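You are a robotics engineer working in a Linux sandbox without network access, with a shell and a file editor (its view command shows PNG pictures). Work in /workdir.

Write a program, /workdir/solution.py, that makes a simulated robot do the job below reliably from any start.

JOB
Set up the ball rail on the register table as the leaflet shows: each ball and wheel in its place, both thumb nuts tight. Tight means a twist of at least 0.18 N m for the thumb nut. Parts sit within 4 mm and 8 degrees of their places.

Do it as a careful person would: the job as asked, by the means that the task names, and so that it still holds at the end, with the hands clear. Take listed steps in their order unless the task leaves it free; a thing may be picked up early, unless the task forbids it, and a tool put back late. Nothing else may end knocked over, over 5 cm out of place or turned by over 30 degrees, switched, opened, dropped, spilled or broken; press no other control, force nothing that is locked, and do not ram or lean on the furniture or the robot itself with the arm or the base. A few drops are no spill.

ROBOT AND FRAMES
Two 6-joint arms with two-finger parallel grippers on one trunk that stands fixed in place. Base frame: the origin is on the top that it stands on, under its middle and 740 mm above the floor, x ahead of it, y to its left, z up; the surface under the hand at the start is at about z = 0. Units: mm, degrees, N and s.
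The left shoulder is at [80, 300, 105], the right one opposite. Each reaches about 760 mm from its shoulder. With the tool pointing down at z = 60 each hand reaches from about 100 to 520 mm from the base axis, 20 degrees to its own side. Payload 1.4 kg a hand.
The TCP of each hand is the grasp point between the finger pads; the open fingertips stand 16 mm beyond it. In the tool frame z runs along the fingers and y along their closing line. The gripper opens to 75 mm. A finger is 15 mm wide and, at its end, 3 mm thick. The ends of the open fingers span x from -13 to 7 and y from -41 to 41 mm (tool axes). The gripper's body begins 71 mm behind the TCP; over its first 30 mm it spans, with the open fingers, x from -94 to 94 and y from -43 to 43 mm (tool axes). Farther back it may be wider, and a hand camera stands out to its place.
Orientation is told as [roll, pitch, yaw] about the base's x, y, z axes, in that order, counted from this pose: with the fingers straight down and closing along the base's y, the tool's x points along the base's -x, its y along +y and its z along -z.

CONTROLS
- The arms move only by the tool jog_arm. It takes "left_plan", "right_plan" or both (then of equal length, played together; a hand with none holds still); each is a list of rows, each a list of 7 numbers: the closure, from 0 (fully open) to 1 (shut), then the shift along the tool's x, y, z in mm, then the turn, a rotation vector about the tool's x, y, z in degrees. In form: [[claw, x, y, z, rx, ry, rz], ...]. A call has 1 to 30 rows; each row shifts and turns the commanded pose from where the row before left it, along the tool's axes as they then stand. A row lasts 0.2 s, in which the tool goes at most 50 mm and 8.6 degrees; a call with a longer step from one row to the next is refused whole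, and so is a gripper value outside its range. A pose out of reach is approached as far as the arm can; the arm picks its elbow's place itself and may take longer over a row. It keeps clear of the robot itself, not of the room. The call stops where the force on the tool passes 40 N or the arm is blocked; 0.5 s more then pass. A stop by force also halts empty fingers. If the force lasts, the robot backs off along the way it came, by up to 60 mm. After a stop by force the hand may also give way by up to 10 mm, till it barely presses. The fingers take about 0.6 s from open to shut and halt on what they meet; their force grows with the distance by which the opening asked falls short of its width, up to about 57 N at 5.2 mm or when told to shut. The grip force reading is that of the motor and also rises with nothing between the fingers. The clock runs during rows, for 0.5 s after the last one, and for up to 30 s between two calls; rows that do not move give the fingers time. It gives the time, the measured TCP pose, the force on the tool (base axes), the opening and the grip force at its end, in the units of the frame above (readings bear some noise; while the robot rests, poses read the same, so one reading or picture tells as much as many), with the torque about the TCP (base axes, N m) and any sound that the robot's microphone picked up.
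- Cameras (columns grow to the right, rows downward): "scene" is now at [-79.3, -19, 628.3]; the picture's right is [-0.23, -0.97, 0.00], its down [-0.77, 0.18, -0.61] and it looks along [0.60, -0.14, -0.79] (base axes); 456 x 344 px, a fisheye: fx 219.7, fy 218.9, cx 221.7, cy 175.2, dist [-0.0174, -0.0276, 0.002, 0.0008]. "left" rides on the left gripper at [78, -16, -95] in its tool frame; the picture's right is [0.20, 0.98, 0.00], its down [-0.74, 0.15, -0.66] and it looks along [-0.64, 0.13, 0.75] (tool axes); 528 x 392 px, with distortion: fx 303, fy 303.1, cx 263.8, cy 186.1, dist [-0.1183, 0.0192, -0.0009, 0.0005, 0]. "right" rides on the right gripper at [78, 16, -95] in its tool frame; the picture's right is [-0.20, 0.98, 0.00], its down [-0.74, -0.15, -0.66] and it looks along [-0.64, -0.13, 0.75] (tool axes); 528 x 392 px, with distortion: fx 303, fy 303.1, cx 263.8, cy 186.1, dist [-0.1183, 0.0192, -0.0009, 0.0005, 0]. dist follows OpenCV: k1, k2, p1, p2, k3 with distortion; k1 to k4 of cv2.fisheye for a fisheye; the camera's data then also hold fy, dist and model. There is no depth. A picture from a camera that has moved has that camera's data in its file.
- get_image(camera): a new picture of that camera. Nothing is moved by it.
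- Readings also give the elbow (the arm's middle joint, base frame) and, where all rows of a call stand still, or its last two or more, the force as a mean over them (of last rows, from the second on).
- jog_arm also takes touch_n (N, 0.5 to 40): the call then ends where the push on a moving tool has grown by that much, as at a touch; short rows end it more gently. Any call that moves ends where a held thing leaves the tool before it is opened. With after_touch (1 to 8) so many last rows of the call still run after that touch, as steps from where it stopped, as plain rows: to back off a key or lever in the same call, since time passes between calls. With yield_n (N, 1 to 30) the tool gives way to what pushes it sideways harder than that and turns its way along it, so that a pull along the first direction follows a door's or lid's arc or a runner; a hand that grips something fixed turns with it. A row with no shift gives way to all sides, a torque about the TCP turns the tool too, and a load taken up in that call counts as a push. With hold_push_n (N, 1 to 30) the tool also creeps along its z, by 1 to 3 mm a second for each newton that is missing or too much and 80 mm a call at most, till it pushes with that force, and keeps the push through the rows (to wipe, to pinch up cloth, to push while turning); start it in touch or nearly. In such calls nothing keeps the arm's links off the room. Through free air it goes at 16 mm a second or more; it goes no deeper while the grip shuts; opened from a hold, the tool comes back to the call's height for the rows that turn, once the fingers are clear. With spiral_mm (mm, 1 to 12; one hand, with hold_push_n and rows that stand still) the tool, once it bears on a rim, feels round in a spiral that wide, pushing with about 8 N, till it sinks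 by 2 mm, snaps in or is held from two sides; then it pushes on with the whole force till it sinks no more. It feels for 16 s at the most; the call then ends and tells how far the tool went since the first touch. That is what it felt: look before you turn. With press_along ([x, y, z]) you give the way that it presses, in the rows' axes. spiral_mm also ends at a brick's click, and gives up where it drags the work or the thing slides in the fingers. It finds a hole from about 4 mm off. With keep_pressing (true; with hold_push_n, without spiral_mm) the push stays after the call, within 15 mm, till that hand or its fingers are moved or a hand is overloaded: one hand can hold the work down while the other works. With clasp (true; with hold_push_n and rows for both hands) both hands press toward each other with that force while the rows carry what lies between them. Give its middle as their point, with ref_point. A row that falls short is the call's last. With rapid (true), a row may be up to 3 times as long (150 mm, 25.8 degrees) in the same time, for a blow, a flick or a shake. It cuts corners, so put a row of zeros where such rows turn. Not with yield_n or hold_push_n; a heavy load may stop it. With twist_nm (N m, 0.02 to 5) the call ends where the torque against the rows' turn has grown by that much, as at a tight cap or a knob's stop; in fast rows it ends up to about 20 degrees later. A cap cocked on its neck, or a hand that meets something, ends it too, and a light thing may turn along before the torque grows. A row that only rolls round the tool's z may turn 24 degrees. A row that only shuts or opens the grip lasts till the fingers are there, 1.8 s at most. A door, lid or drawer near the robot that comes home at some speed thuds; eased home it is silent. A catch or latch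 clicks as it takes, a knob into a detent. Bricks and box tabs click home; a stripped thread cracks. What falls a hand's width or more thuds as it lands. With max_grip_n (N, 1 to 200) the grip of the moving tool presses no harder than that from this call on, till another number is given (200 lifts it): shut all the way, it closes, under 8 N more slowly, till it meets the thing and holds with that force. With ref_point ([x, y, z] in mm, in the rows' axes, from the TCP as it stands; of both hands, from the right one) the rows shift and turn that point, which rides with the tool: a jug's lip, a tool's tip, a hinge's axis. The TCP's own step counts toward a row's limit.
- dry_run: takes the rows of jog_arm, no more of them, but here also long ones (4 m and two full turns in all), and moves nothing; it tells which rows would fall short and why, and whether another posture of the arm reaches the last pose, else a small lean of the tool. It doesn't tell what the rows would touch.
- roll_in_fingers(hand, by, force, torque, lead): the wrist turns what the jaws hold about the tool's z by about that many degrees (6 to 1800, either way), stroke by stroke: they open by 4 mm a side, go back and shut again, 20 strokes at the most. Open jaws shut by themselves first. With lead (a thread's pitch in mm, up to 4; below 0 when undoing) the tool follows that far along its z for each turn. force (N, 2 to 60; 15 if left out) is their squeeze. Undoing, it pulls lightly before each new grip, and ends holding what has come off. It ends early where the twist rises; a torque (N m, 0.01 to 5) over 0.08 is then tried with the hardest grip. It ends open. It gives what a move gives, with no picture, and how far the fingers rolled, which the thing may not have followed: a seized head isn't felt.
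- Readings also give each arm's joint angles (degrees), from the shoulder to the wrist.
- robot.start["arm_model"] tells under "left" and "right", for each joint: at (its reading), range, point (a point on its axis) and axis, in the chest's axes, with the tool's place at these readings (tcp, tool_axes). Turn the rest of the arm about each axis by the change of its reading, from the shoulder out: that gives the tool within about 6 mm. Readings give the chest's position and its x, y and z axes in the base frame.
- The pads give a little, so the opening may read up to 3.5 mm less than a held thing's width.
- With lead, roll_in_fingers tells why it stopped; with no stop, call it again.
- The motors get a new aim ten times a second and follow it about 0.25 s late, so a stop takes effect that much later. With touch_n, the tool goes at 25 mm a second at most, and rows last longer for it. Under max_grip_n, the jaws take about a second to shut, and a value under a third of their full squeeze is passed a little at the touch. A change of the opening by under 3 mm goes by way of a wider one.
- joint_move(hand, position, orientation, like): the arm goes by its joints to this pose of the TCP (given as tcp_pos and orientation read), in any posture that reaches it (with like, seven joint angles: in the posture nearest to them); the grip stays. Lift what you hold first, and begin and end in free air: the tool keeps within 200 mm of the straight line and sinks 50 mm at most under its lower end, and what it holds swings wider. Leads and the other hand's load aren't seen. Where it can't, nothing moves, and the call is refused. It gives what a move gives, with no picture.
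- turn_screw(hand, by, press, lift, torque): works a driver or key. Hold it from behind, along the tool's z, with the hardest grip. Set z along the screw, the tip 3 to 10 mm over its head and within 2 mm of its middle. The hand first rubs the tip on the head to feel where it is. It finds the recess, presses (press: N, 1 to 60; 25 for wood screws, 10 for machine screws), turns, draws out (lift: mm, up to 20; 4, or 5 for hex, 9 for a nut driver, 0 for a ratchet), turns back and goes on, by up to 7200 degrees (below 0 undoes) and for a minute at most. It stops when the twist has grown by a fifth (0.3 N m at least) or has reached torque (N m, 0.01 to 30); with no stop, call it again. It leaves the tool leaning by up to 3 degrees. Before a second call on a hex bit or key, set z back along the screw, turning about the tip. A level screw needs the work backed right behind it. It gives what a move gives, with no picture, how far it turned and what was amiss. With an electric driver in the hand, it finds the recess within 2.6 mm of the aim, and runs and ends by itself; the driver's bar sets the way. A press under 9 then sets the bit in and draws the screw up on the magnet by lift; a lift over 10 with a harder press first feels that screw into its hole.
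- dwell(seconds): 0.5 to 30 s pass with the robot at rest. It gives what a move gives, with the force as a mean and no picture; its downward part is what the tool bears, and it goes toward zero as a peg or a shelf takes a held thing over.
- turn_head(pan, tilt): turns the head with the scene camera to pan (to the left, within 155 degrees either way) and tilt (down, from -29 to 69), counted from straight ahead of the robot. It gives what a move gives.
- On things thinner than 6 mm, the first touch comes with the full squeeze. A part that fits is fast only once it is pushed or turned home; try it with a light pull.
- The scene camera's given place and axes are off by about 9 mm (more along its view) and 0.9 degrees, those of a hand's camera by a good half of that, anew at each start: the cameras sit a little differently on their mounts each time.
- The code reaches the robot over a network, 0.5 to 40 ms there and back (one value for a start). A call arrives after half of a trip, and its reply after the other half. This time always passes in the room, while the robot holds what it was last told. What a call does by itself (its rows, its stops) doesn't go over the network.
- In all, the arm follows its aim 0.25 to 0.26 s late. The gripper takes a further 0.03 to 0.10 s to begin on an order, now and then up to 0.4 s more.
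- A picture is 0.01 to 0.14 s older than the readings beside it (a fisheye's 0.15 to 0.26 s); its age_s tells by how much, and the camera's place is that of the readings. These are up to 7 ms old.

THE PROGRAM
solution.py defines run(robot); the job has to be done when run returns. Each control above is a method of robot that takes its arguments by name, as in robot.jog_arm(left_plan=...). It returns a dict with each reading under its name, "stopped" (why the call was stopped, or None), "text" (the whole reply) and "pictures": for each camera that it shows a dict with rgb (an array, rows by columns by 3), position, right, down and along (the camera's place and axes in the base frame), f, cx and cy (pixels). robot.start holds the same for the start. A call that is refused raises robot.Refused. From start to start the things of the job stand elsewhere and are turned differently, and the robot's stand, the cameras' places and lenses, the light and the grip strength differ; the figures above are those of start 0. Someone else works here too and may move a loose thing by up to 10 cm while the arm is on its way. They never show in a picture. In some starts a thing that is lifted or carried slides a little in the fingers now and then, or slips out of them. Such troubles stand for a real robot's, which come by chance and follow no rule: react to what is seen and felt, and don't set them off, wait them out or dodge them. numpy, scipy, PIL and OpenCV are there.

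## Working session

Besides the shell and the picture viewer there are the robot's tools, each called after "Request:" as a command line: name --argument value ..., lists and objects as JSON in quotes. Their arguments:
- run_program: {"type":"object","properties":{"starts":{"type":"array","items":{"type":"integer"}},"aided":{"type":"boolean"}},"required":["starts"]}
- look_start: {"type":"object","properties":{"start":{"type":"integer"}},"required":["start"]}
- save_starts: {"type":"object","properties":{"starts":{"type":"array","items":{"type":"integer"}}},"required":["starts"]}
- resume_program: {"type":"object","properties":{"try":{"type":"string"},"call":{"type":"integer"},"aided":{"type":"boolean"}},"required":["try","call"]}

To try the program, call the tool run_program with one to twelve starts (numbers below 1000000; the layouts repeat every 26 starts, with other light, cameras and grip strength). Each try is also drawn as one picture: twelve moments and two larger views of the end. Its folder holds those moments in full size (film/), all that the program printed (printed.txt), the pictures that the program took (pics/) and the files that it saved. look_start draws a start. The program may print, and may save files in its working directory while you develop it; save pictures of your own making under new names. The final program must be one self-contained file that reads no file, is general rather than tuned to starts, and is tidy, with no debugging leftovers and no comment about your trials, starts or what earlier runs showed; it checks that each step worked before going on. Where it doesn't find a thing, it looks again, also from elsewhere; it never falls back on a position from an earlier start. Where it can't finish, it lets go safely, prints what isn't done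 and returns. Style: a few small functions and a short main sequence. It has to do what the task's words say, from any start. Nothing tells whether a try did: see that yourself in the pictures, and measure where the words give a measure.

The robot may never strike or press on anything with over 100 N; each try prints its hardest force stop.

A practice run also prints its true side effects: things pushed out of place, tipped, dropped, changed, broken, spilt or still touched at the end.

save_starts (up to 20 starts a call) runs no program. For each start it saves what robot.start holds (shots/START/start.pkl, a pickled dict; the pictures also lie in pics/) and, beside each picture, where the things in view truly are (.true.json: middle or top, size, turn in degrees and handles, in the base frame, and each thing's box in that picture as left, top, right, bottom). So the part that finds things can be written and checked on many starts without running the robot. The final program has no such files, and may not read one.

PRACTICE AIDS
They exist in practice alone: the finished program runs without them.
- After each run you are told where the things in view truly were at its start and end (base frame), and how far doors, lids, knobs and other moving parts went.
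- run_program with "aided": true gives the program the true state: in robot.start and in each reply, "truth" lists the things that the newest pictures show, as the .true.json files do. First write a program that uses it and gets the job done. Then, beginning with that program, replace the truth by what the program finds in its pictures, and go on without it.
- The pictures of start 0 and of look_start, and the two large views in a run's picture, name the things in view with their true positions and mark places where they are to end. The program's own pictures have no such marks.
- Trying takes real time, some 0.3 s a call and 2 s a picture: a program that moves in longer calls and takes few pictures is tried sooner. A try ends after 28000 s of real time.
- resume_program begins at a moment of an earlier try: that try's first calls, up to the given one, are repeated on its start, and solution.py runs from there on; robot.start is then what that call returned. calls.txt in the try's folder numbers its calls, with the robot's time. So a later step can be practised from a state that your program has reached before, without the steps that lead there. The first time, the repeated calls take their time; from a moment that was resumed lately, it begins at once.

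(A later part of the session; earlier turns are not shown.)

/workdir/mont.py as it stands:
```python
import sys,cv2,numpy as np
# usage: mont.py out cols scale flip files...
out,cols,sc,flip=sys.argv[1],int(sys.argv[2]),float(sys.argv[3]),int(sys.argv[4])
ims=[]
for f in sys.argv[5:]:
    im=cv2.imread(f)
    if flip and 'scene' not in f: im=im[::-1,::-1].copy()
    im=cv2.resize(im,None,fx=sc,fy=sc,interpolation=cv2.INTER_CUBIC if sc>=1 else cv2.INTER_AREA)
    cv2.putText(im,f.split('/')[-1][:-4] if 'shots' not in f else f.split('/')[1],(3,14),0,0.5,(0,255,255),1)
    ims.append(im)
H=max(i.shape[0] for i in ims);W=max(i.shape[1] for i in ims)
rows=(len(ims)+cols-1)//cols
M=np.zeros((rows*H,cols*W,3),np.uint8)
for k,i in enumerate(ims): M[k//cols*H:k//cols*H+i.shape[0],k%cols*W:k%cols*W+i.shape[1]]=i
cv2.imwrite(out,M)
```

```bash
cd /workdir; ls runs; cat runs/004*/printed.txt
```

```text
002_start1
003_start0
004_start0
3 right [ 330 -375  110] err [ 1.7 -0.1 -0.2] [ 0.   0.1 -0.3] None [4.0, 0.0, 1.4] [-13.4, 11.6, 0.0, 95.2, 73.3, 90.1, -13.1]
4 right [ 330 -375  110] err [-1.5  0.2  0.4] [-0.1 -0.   0.1] None [1.4, 0.5, 0.7] [-13.4, 10.7, 0.0, 96.1, 73.1, 90.1, -13.5]
6 right [ 330 -375   60] err [ 0.1 -1.3  2.5] [-0.2 -0.6  0.2] None [-0.4, 0.9, 1.5] [-13.6, 12.1, 0.0, 105.3, 61.9, 90.1, -13.7]
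7 right [ 330 -375   60] err [-1.   0.2 -1.2] [0.3 0.4 0.2] None [-0.9, 0.7, -0.5] [-13.5, 13.0, 0.0, 105.3, 62.1, 89.8, -13.7]
9 right [ 410 -372   60] err [-1.3 -0.2 -0.1] [ 0.2  0.2 -0.2] None [-7.0, 0.7, -1.2] [-10.5, 29.6, 0.0, 82.0, 68.6, 89.8, -10.3]
10 right [ 410 -372   60] err [-0.2  0.8  0. ] [-0.2  0.  -0.1] None [-2.7, 1.0, -1.5] [-10.2, 29.6, 0.0, 82.0, 68.4, 90.2, -10.1]
12 right [ 430 -370   60] err [ 1.3 -0.4 -2.7] [-0.1  0.2 -0.3] None [-2.6, 0.5, -0.1] [-4.7, 28.6, 0.0, 84.1, 67.4, 90.2, -64.3]
13 right [ 430 -370   60] err [-0.1 -1.2 -1.2] [ 0.1 -0.1 -0.1] None [-5.1, 1.1, -1.3] [-4.8, 28.0, 0.0, 84.6, 67.4, 89.9, -64.8]
15 right [ 300 -375   70] err [1.5 1.9 0.9] [ 0.2 -0.1  0.8] None [3.7, -2.6, 1.4] [-22.8, 4.5, 0.0, 112.3, 63.2, 89.8, 36.3]
16 right [ 300 -375   70] err [-0.6 -0.2  0.4] [-0.2  0.1 -0.2] None [1.6, -0.1, 0.6] [-23.3, 4.2, 0.0, 112.7, 63.1, 90.2, 36.8]
18 right [ 270 -250  110] err [-0.5 -1.1 -1.2] [-0.  -0.1 -0.5] None [1.3, -0.6, 0.5] [10.9, -3.0, 0.0, 111.2, 71.7, 90.1, 11.4]
19 right [ 270 -250  110] err [-0.1 -0.2  0.6] [ 0.  -0.2  0. ] None [-1.6, -0.5, 0.0] [11.1, -2.9, 0.0, 110.7, 72.1, 90.1, 11.2]
21 right [ 250 -150  110] err [-1.4  0.3  1.4] [ 0.2 -0.1  0.5] None [-1.1, -1.8, -1.1] [32.9, 1.0, 0.0, 106.6, 72.2, 89.9, 32.4]
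22 right [ 250 -150  110] err [ 0.1 -0.8  0.4] [-0.1  0.   0. ] None [-1.7, -0.4, 1.0] [32.6, 1.4, 0.0, 106.6, 72.1, 90.1, 32.6]
24 right [ 250 -150  110] err [ 1.1 -0.5 -1.3] [-0.3  0.1 -0.6] None [-2.2, -1.2, -0.9] [39.1, 3.5, 0.0, 104.8, 72.0, 90.1, -5.3]
25 right [ 250 -150  110] err [ 0.2  0.1 -0.7] [-0.  -0.1 -0. ] None [4.1, 2.4, 2.0] [39.4, 3.0, 0.0, 105.1, 71.8, 90.0, -5.7]
27 right [ 250 -150  110] err [ 0.9  1.7 -0.3] [-0.   0.1  0.1] None [1.5, 0.5, -0.2] [45.7, 0.5, 0.0, 107.7, 72.0, 89.9, -44.4]
28 right [ 250 -150  110] err [ 0.1 -0.5  0.9] [0.1 0.  0.1] None [1.1, 1.0, 0.8] [45.5, -0.1, 0.0, 108.0, 72.1, 89.9, -44.6]
30 right [ 250 -150   70] err [-0.8  0.5  1.4] [ 0.2 -0.1  0.3] None [0.3, 1.5, 1.9] [45.8, 1.0, 0.0, 115.8, 62.9, 89.9, -44.5]
31 right [ 250 -150   70] err [-0.4 -0.5  0.1] [ 0.2 -0.1  0.2] None [0.7, -0.1, 0.8] [45.6, 1.0, 0.0, 116.1, 62.7, 89.9, -44.6]
33 right [250 -40 100] err [ 1.4 -1.  -0.5] [-0.2  0.  -0.3] None [-1.9, -3.4, -1.7] [57.7, 19.3, 0.0, 87.7, 73.1, 90.1, -32.0]
34 right [250 -40 100] err [-0.3  0.3 -0.7] [-0.2  0.1  0.1] None [1.6, 1.9, 0.2] [58.1, 19.4, 0.0, 87.7, 73.1, 90.0, -32.1]
36 right [250 -40  55] err [-0.4  0.5  0.8] [ 0.3 -0.2  0.1] None [1.9, 1.6, 0.9] [58.1, 20.2, 0.0, 96.5, 62.9, 90.0, -31.9]
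37 right [250 -40  55] err [-0.3 -1.2 -1.1] [-0.2  0.1 -0. ] None [-0.8, 0.0, -0.3] [58.0, 20.6, 0.0, 96.5, 63.2, 90.0, -32.0]
39 right [250  40  70] err [ 0.6  0.4 -0.3] [ 0.2  0.2 -0.2] None [-2.4, -5.3, -2.4] [62.6, 31.6, 0.0, 76.0, 67.9, 87.5, -27.2]
40 right [250  40  70] err [ 0.6  0.9 -0.2] [ 0.   0.1 -0.2] None [0.2, -1.6, 0.0] [62.7, 31.9, 0.0, 75.5, 68.2, 87.7, -27.0]
42 right [ 250 -100  100] err [ 1.   0.9 -0.7] [-0.3 -0.   0.4] None [2.3, 3.9, 0.4] [40.7, 8.6, 0.0, 101.2, 70.4, 90.2, 40.2]
43 right [ 250 -100  100] err [-0.5 -0.9  0.9] [0.  0.  0.1] None [0.9, 0.2, 0.7] [40.5, 7.8, 0.0, 101.8, 70.4, 89.9, 40.4]
45 right [ 220 -150   70] err [-0.1  0.6 -1.1] [ 0.1 -0.1 -0.2] None [3.3, 4.0, 1.5] [46.2, -17.3, 0.0, 131.3, 51.7, 104.3, 44.5]
46 right [ 220 -150   70] err [-1.3 -1.1  0.4] [-0.1 -0.1 -0.1] None [-1.0, -2.0, -1.7] [46.3, -17.6, 0.0, 131.2, 52.3, 104.5, 44.7]
48 right [ 345 -200   80] err [-1.2 -0.9  0. ] [-0.2  0.1 -0.1] None [-4.9, -1.1, -2.2] [16.9, 16.3, 0.0, 96.2, 67.7, 90.2, 16.9]
49 right [ 345 -200   80] err [ 0.4  0.7 -0.4] [ 0.2  0.2 -0. ] None [-1.0, -0.6, 0.3] [16.9, 16.6, 0.0, 95.9, 67.6, 89.8, 16.9]
51 right [ 345 -200   80] err [ 2.   0.  -0.4] [-0.2  0.  -0.1] None [-1.3, 0.6, -1.6] [26.7, 11.7, 0.0, 102.1, 66.3, 90.1, -63.2]
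52 right [ 345 -200   80] err [0.4 0.4 0.1] [-0.2  0.   0. ] None [3.3, 1.2, 0.9] [26.9, 11.3, 0.0, 102.4, 66.3, 90.2, -63.1]
54 right [ 200 -200  100] err [ 1.5 -0.5  0. ] [ 0.5 -0.5  0.1] None [2.0, 3.1, 1.7] [40.1, -13.2, 0.0, 121.9, 70.7, 89.9, -20.0]
55 right [ 200 -200  100] err [-2.2 -0.7 -0.3] [0.  0.1 0.2] None [-1.1, -1.6, -0.4] [40.6, -13.2, 0.0, 122.0, 71.3, 89.9, -19.6]
57 right [ 150 -190   70] err [0.7 2.3 0.9] [-0.2  0.3 -0. ] None [2.1, 1.0, 0.1] [53.0, -17.4, 0.0, 131.7, 66.1, 89.8, -7.0]
58 right [ 150 -190   70] err [-0.1  1.   0.1] [-0.2  0.5 -0.1] None [0.6, 0.6, 1.2] [52.9, -17.6, 0.0, 132.0, 66.1, 89.8, -7.0]
   ! right hand out of reach, approached as far as the arm can: row 1 (row 1: the arm would meet the robot's body; short by 13.0 mm and 4.0 degrees)
60 right [ 250 -330  110] err [-95.6 136.4 -37.9] [-0.1 -0.1 57.6] None [0.1, 0.8, 0.6] [50.8, -18.3, 0.0, 131.9, 66.3, 90.1, -6.8]
61 right [ 250 -330  110] err [-2.7 -1.  -1. ] [0.  0.5 0. ] None [-2.8, 1.2, -2.1] [-7.6, -7.9, 0.0, 115.6, 72.7, 90.0, -7.6]
63 left [300 240 110] err [-0.1  0.6  0.4] [-0.1  0.2  0. ] None [4.3, 0.0, 1.5] [11.8, 4.2, 0.0, 103.7, 72.4, 89.9, 11.8]
64 left [300 240 110] err [-0.8  0.  -0.3] [0.  0.1 0. ] None [0.6, -0.2, 0.9] [11.9, 3.9, 0.0, 104.0, 72.1, 90.0, 11.9]
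66 left [370 240  50] err [ 0.1 -1.   1. ] [ 0.  -0.1  0. ] None [-4.1, 0.2, -1.2] [9.7, 20.9, 0.0, 96.7, 62.4, 90.0, 9.7]
67 left [370 240  50] err [0.9 0.1 1.1] [ 0.  -0.2  0. ] None [-0.5, -1.3, 0.5] [9.6, 20.9, 0.0, 96.7, 62.3, 90.0, 9.6]
69 left [345 150  70] err [-1.3  1.4 -3.6] [-0.2  0.1 -0.1] None [-1.7, 0.1, -0.1] [24.3, 20.3, 0.0, 94.0, 65.7, 89.8, 24.2]
70 left [345 150  70] err [ 1.3 -0.6  1.7] [-0.4 -0.3 -0.1] None [-1.2, 1.1, -0.2] [24.4, 20.4, 0.0, 92.5, 66.6, 89.8, 24.3]
72 left [345 100  90] err [0.3 0.4 0.5] [ 0.6 -0.1  0.3] None [-2.9, 2.3, -1.2] [36.3, 27.2, 0.0, 78.7, 74.3, 90.5, -8.4]
73 left [345 100  90] err [ 0.7 -1.1 -0.2] [-0.1  0.1 -0.1] None [1.4, -1.0, 0.5] [36.2, 27.2, 0.0, 78.7, 74.1, 89.9, -8.9]
75 left [250  80 110] err [ 0.3  0.3 -1.4] [0.3 0.4 0.4] None [2.6, -3.8, 2.6] [54.1, 12.1, 0.0, 94.9, 73.4, 89.8, -35.6]
76 left [250  80 110] err [-1.2  1.  -0.2] [-0.   0.2 -0. ] None [0.3, 0.4, -0.2] [54.3, 11.4, 0.0, 95.4, 73.2, 89.8, -35.7]
78 left [250   0 100] err [0.7 0.8 2.5] [-0.4  0.  -0.2] None [-2.7, 6.6, -1.9] [60.9, 26.8, 0.0, 76.4, 76.4, 89.8, -29.3]
79 left [250   0 100] err [ 0.1 -0.6  0.4] [-0.  -0.3 -0.2] None [-1.0, 1.7, -0.2] [61.3, 27.3, 0.0, 76.2, 76.4, 90.2, -29.0]
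81 left [230 110  80] err [-1.4 -1.3 -1.7] [ 0.5  0.2 -0.3] None [2.2, -1.8, 1.4] [42.1, 4.5, 0.0, 110.6, 65.3, 90.2, 41.9]
82 left [230 110  80] err [-0.7  0.3 -1.2] [ 0.2 -0.2  0.1] None [-0.7, -1.8, -0.1] [41.8, 3.9, 0.0, 111.1, 65.0, 90.2, 41.9]
84 left [150 125  70] err [ 1.2 -0.7  0.5] [-0.3 -0.1  0.4] None [2.8, -3.4, 2.0] [62.0, -5.5, 0.0, 122.3, 62.9, 90.0, 2.4]
85 left [150 125  70] err [ 0.4  0.4 -0.2] [-0.2 -0.   0.2] None [1.1, -0.8, 1.3] [62.1, -5.6, 0.0, 122.6, 62.9, 89.9, 2.2]
87 left [150 125  70] err [-0.9  0.1 -0.6] [ 0.1  0.1 -0.3] None [0.6, -2.6, -1.0] [67.9, -6.2, 0.0, 123.2, 63.1, 90.0, -22.4]
88 left [150 125  70] err [-0.7  0.6 -0.5] [ 0.2  0.1 -0.2] None [0.6, 1.0, -1.2] [67.8, -6.2, 0.0, 123.2, 63.3, 90.0, -22.4]
90 left [250 300 110] err [ 0.1 -0.5  0.2] [ 0.  -0.2  0. ] None [-4.6, -0.7, -2.8] [0.1, -8.4, 0.0, 115.6, 72.5, 90.0, 0.1]
91 left [250 300 110] err [ 0.4 -0.6  0.3] [ 0.  -0.3  0. ] None [-1.4, -0.6, -0.8] [0.1, -8.4, 0.0, 115.6, 72.5, 90.0, 0.1]
real 118.40719962120056
```

```bash
cd /workdir && P=runs/004_start0/pics; F=($(ls $P/*right.png | tail -n +2)); L=($(ls $P/*left.png | tail -n +2)); python3 mont.py v/m0.png 3 1 1 ${F[@]:0:12}; python3 mont.py v/m1.png 3 1 1 ${F[@]:12:6} ${L[@]:0:9}; ls $P/*scene.png
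```

```text
runs/004_start0/pics/000_scene.png
runs/004_start0/pics/002_scene.png
runs/004_start0/pics/105_scene.png
```

View /workdir/v/m0.png

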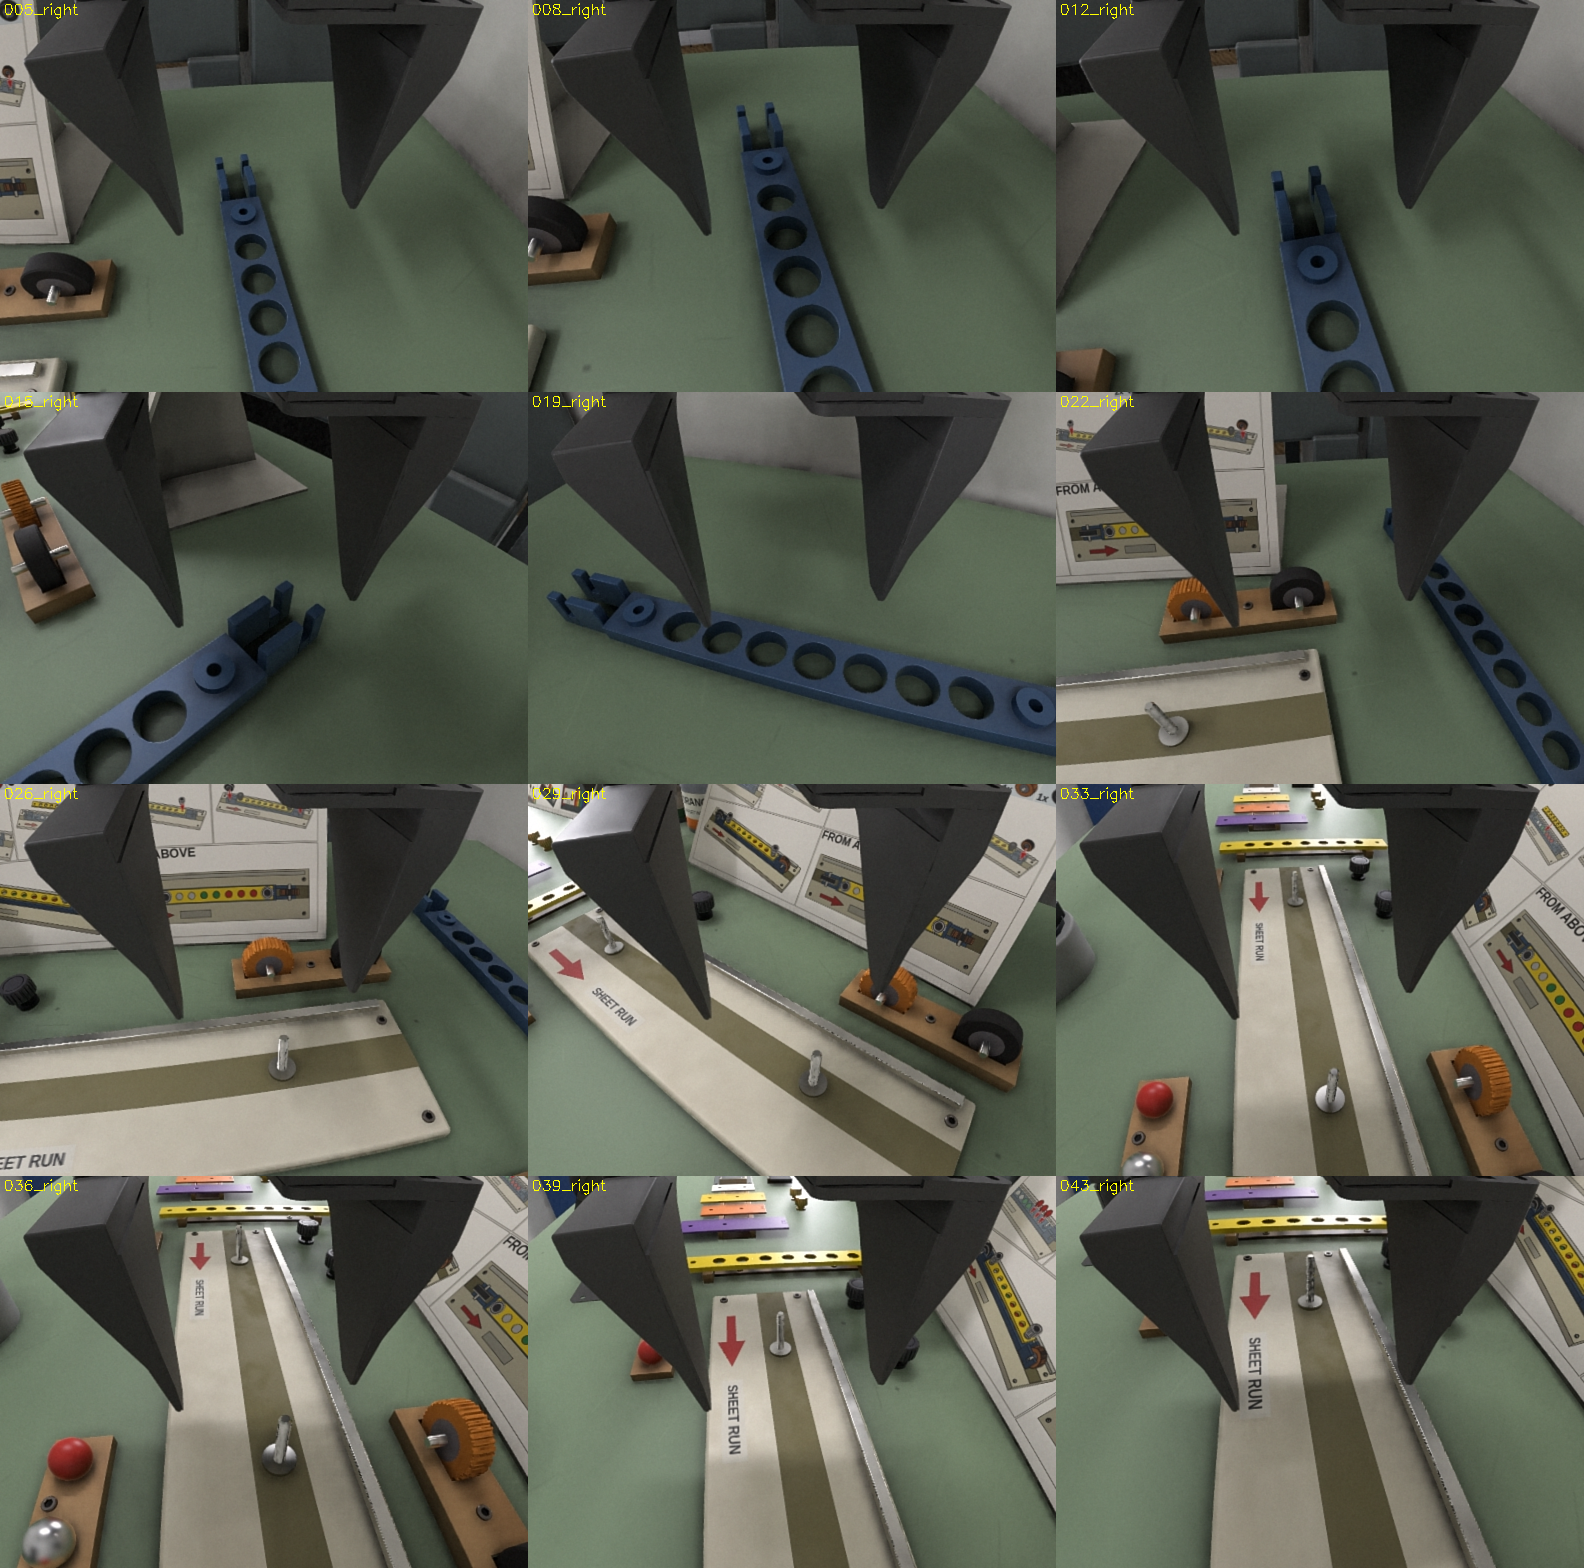

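View /workdir/v/m1.png

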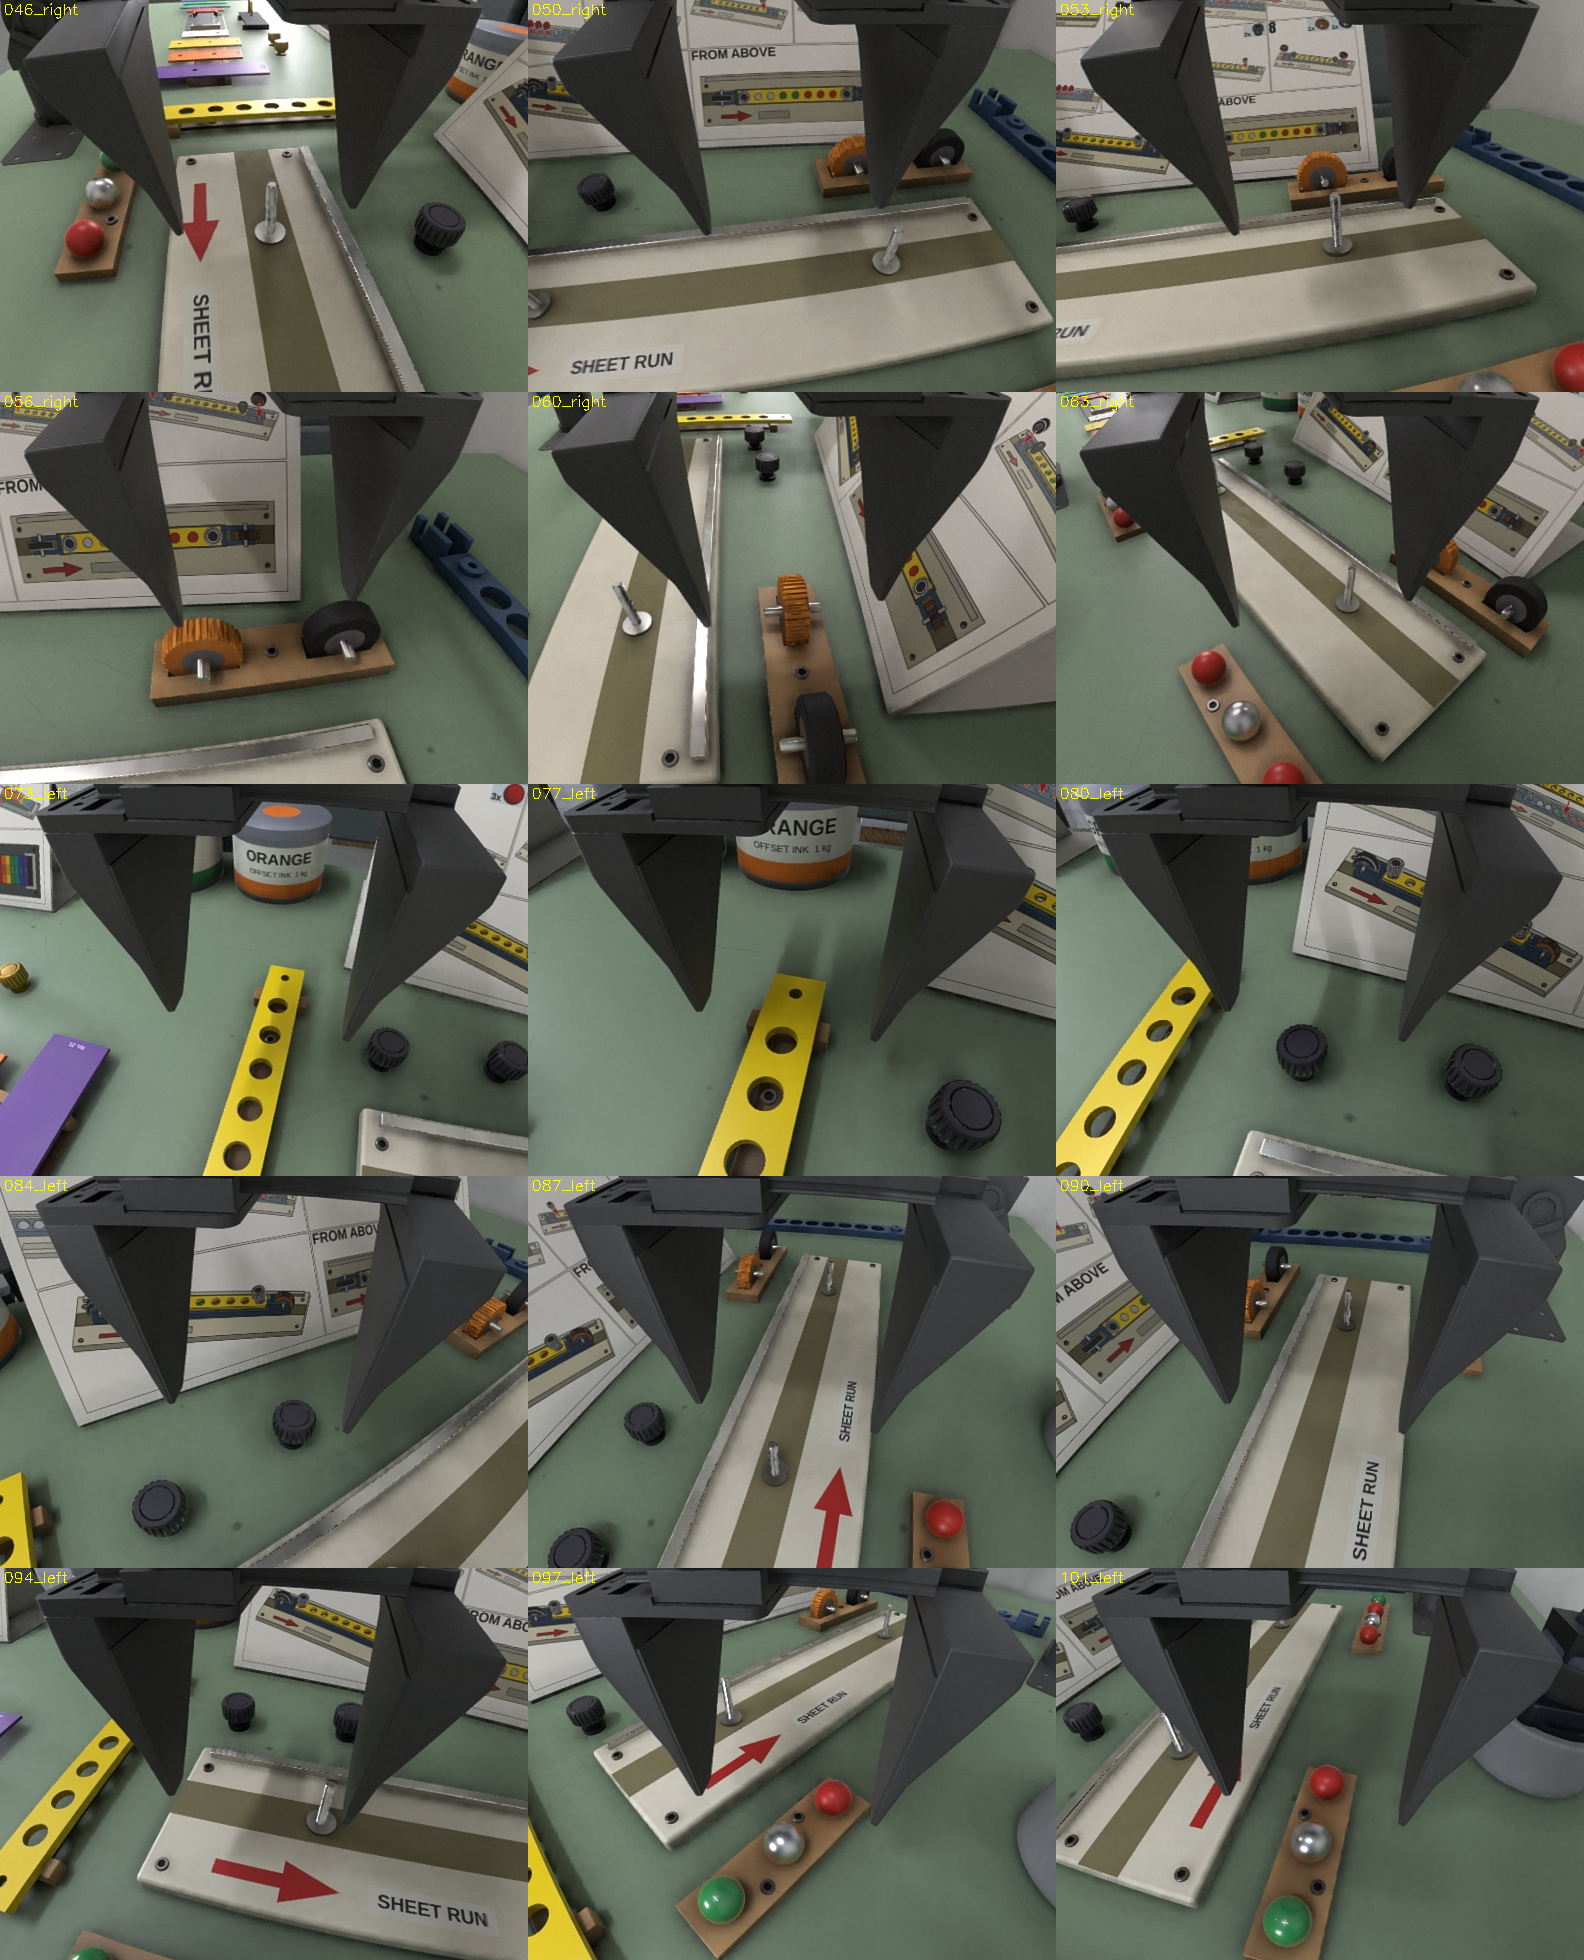

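```bash
cd /workdir && cat > crop.py <<'EOF'
import sys,cv2,numpy as np
# crop.py out cols scale gamma  file:x0:y0:w:h ...   (coordinates in the 180-degree-turned picture)
out,cols,sc,g=sys.argv[1],int(sys.argv[2]),float(sys.argv[3]),float(sys.argv[4])
ims=[]
for a in sys.argv[5:]:
    f,x,y,w,h=a.split(':'); x,y,w,h=map(int,(x,y,w,h))
    im=cv2.imread(f)
    if 'scene' not in f: im=im[::-1,::-1]
    im=im[y:y+h,x:x+w]
    im=(255*(im/255.)**g).astype(np.uint8)
    im=cv2.resize(im,None,fx=sc,fy=sc,interpolation=cv2.INTER_CUBIC)
    for u in range((x//20+1)*20,x+w,20): cv2.putText(im,str(u),(int((u-x+.5)*sc)-10,10),0,0.35,(0,255,255),1); cv2.line(im,(int((u-x+.5)*sc),12),(int((u-x+.5)*sc),18),(0,255,255))
    for u in range((y//20+1)*20,y+h,20): cv2.putText(im,str(u),(8,int((u-y+.5)*sc)+4),0,0.35,(0,255,255),1); cv2.line(im,(0,int((u-y+.5)*sc)),(6,int((u-y+.5)*sc)),(0,255,255))
    ims.append(im)
H=max(i.shape[0] for i in ims);W=max(i.shape[1] for i in ims)
rows=(len(ims)+cols-1)//cols
M=np.zeros((rows*H,cols*W,3),np.uint8)
for k,i in enumerate(ims): M[k//cols*H:k//cols*H+i.shape[0],k%cols*W:k%cols*W+i.shape[1]]=i
cv2.imwrite(out,M)
EOF
P=runs/004_start0/pics; python3 crop.py v/m.png 3 3.5 0.6 $P/016_right.png:185:175:150:140 $P/012_right.png:190:150:150:140 $P/019_right.png:10:150:150:140 $P/053_right.png:210:130:150:140 $P/046_right.png:200:140:150:140 $P/060_right.png:190:160:150:140 runs/003_start0/pics/014_left.png:170:150:150:140 runs/003_start0/pics/028_right.png:230:150:150:140 $P/101_left.png:180:185:150:140
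```

```text
[ WARN:0@0.007] global loadsave.cpp:275 findDecoder imread_('runs/004_start0/pics/016_right.png'): can't open/read file: check file path/integrity
Traceback (most recent call last):
  File "/workdir/crop.py", line 8, in <module>
    if 'scene' not in f: im=im[::-1,::-1]
                            ~~^^^^^^^^^^^
TypeError: 'NoneType' object is not subscriptable
```

View /workdir/v/m.png

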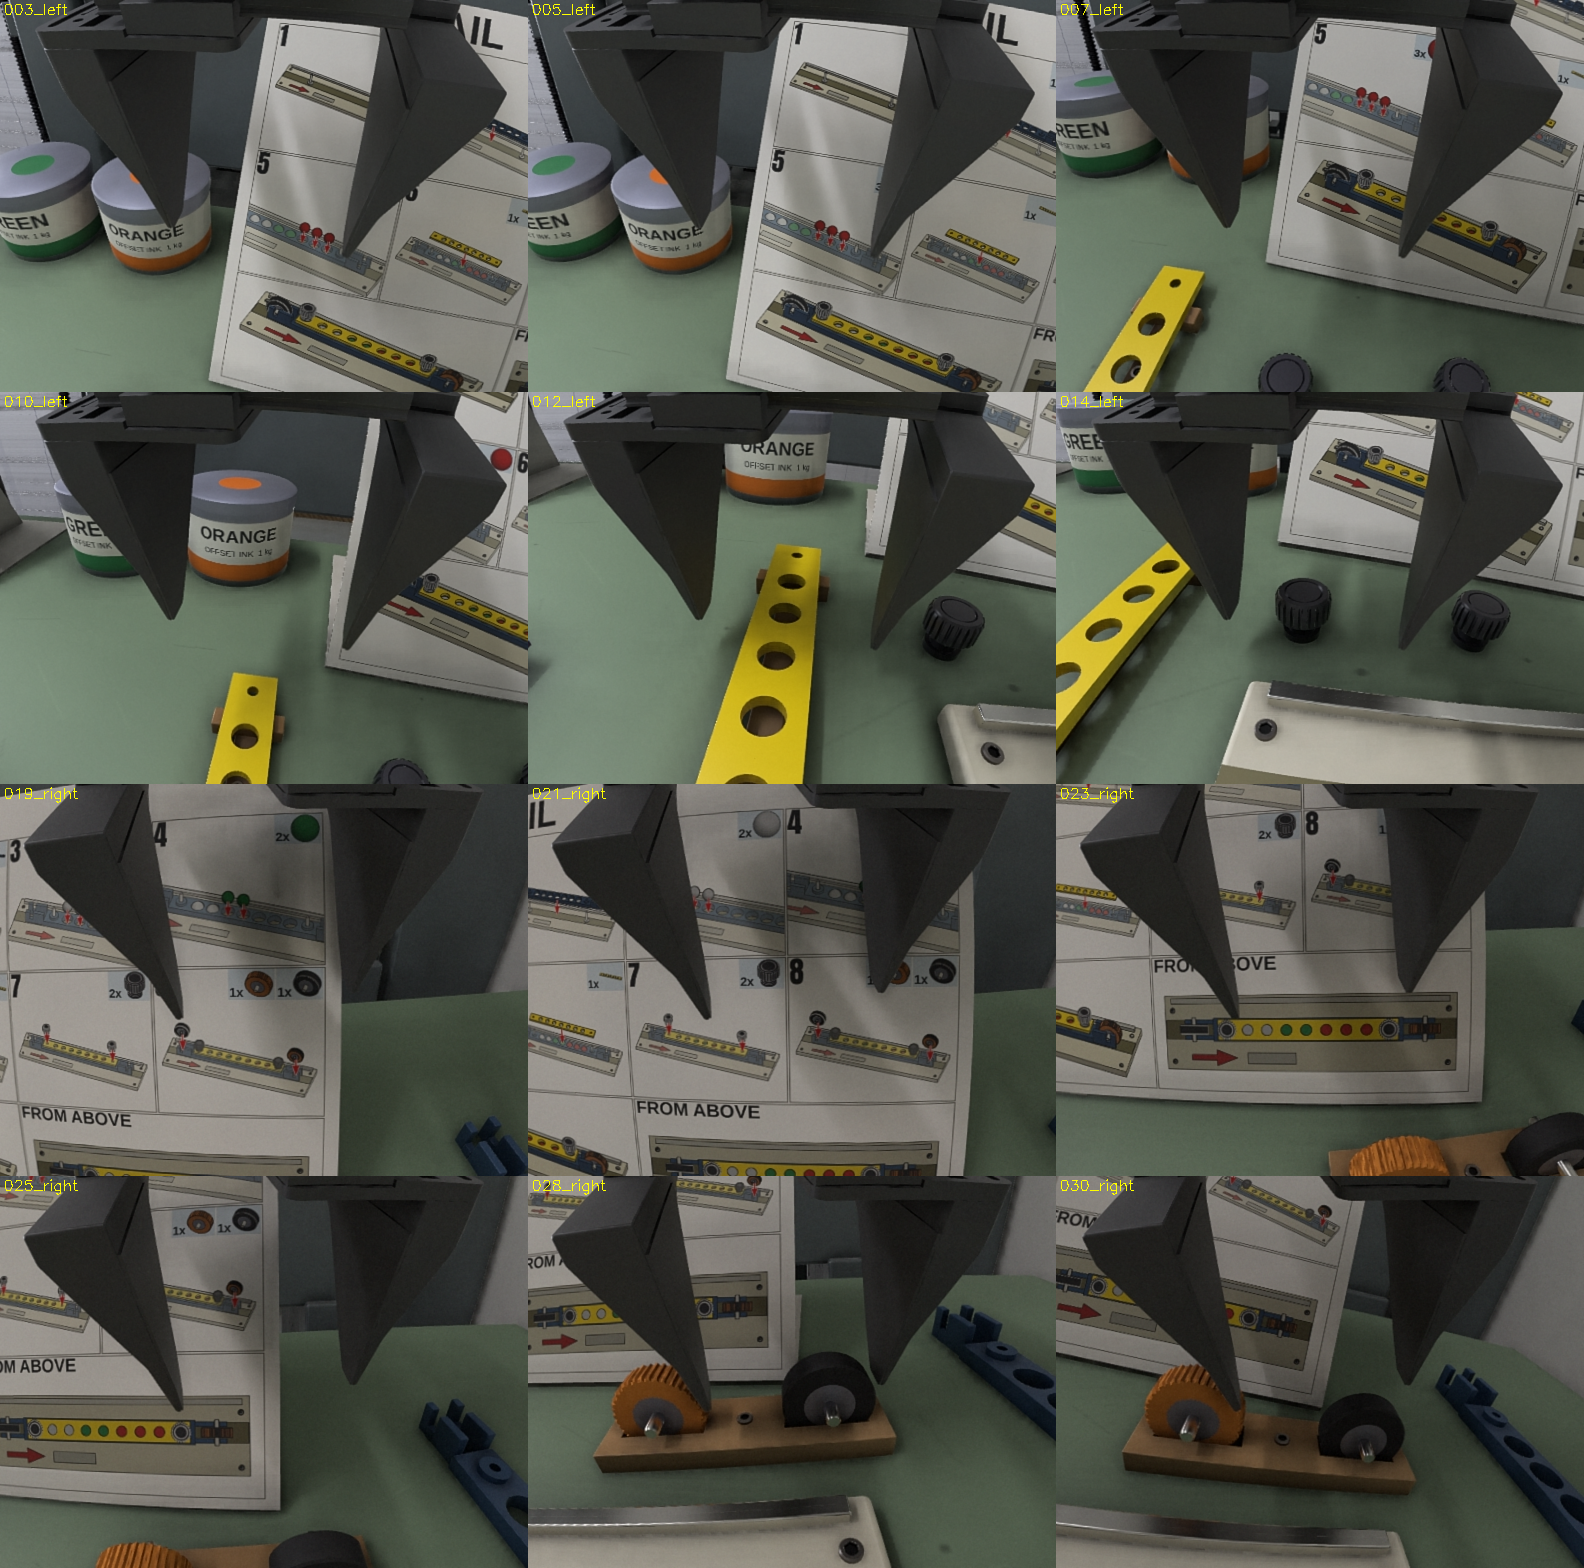

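```bash
cd /workdir && P=runs/004_start0/pics; ls $P/*.png | xargs -n1 basename | tr '\n' ' '; python3 crop.py v/m.png 3 3.5 0.6 $P/015_right.png:185:175:150:140 $P/012_right.png:190:150:150:140 $P/019_right.png:10:150:150:140 $P/053_right.png:210:130:150:140 $P/046_right.png:200:140:150:140 $P/060_right.png:190:160:150:140 runs/003_start0/pics/014_left.png:170:150:150:140 runs/003_start0/pics/028_right.png:230:150:150:140 $P/101_left.png:180:185:150:140 || rm v/m.png
```

```text
000_left.png 000_right.png 000_scene.png 002_scene.png 005_right.png 008_right.png 012_right.png 015_right.png 019_right.png 022_right.png 026_right.png 029_right.png 033_right.png 036_right.png 039_right.png 043_right.png 046_right.png 050_right.png 053_right.png 056_right.png 060_right.png 063_right.png 066_right.png 070_right.png 073_left.png 077_left.png 080_left.png 084_left.png 087_left.png 090_left.png 094_left.png 097_left.png 101_left.png 104_left.png 105_scene.png 
```

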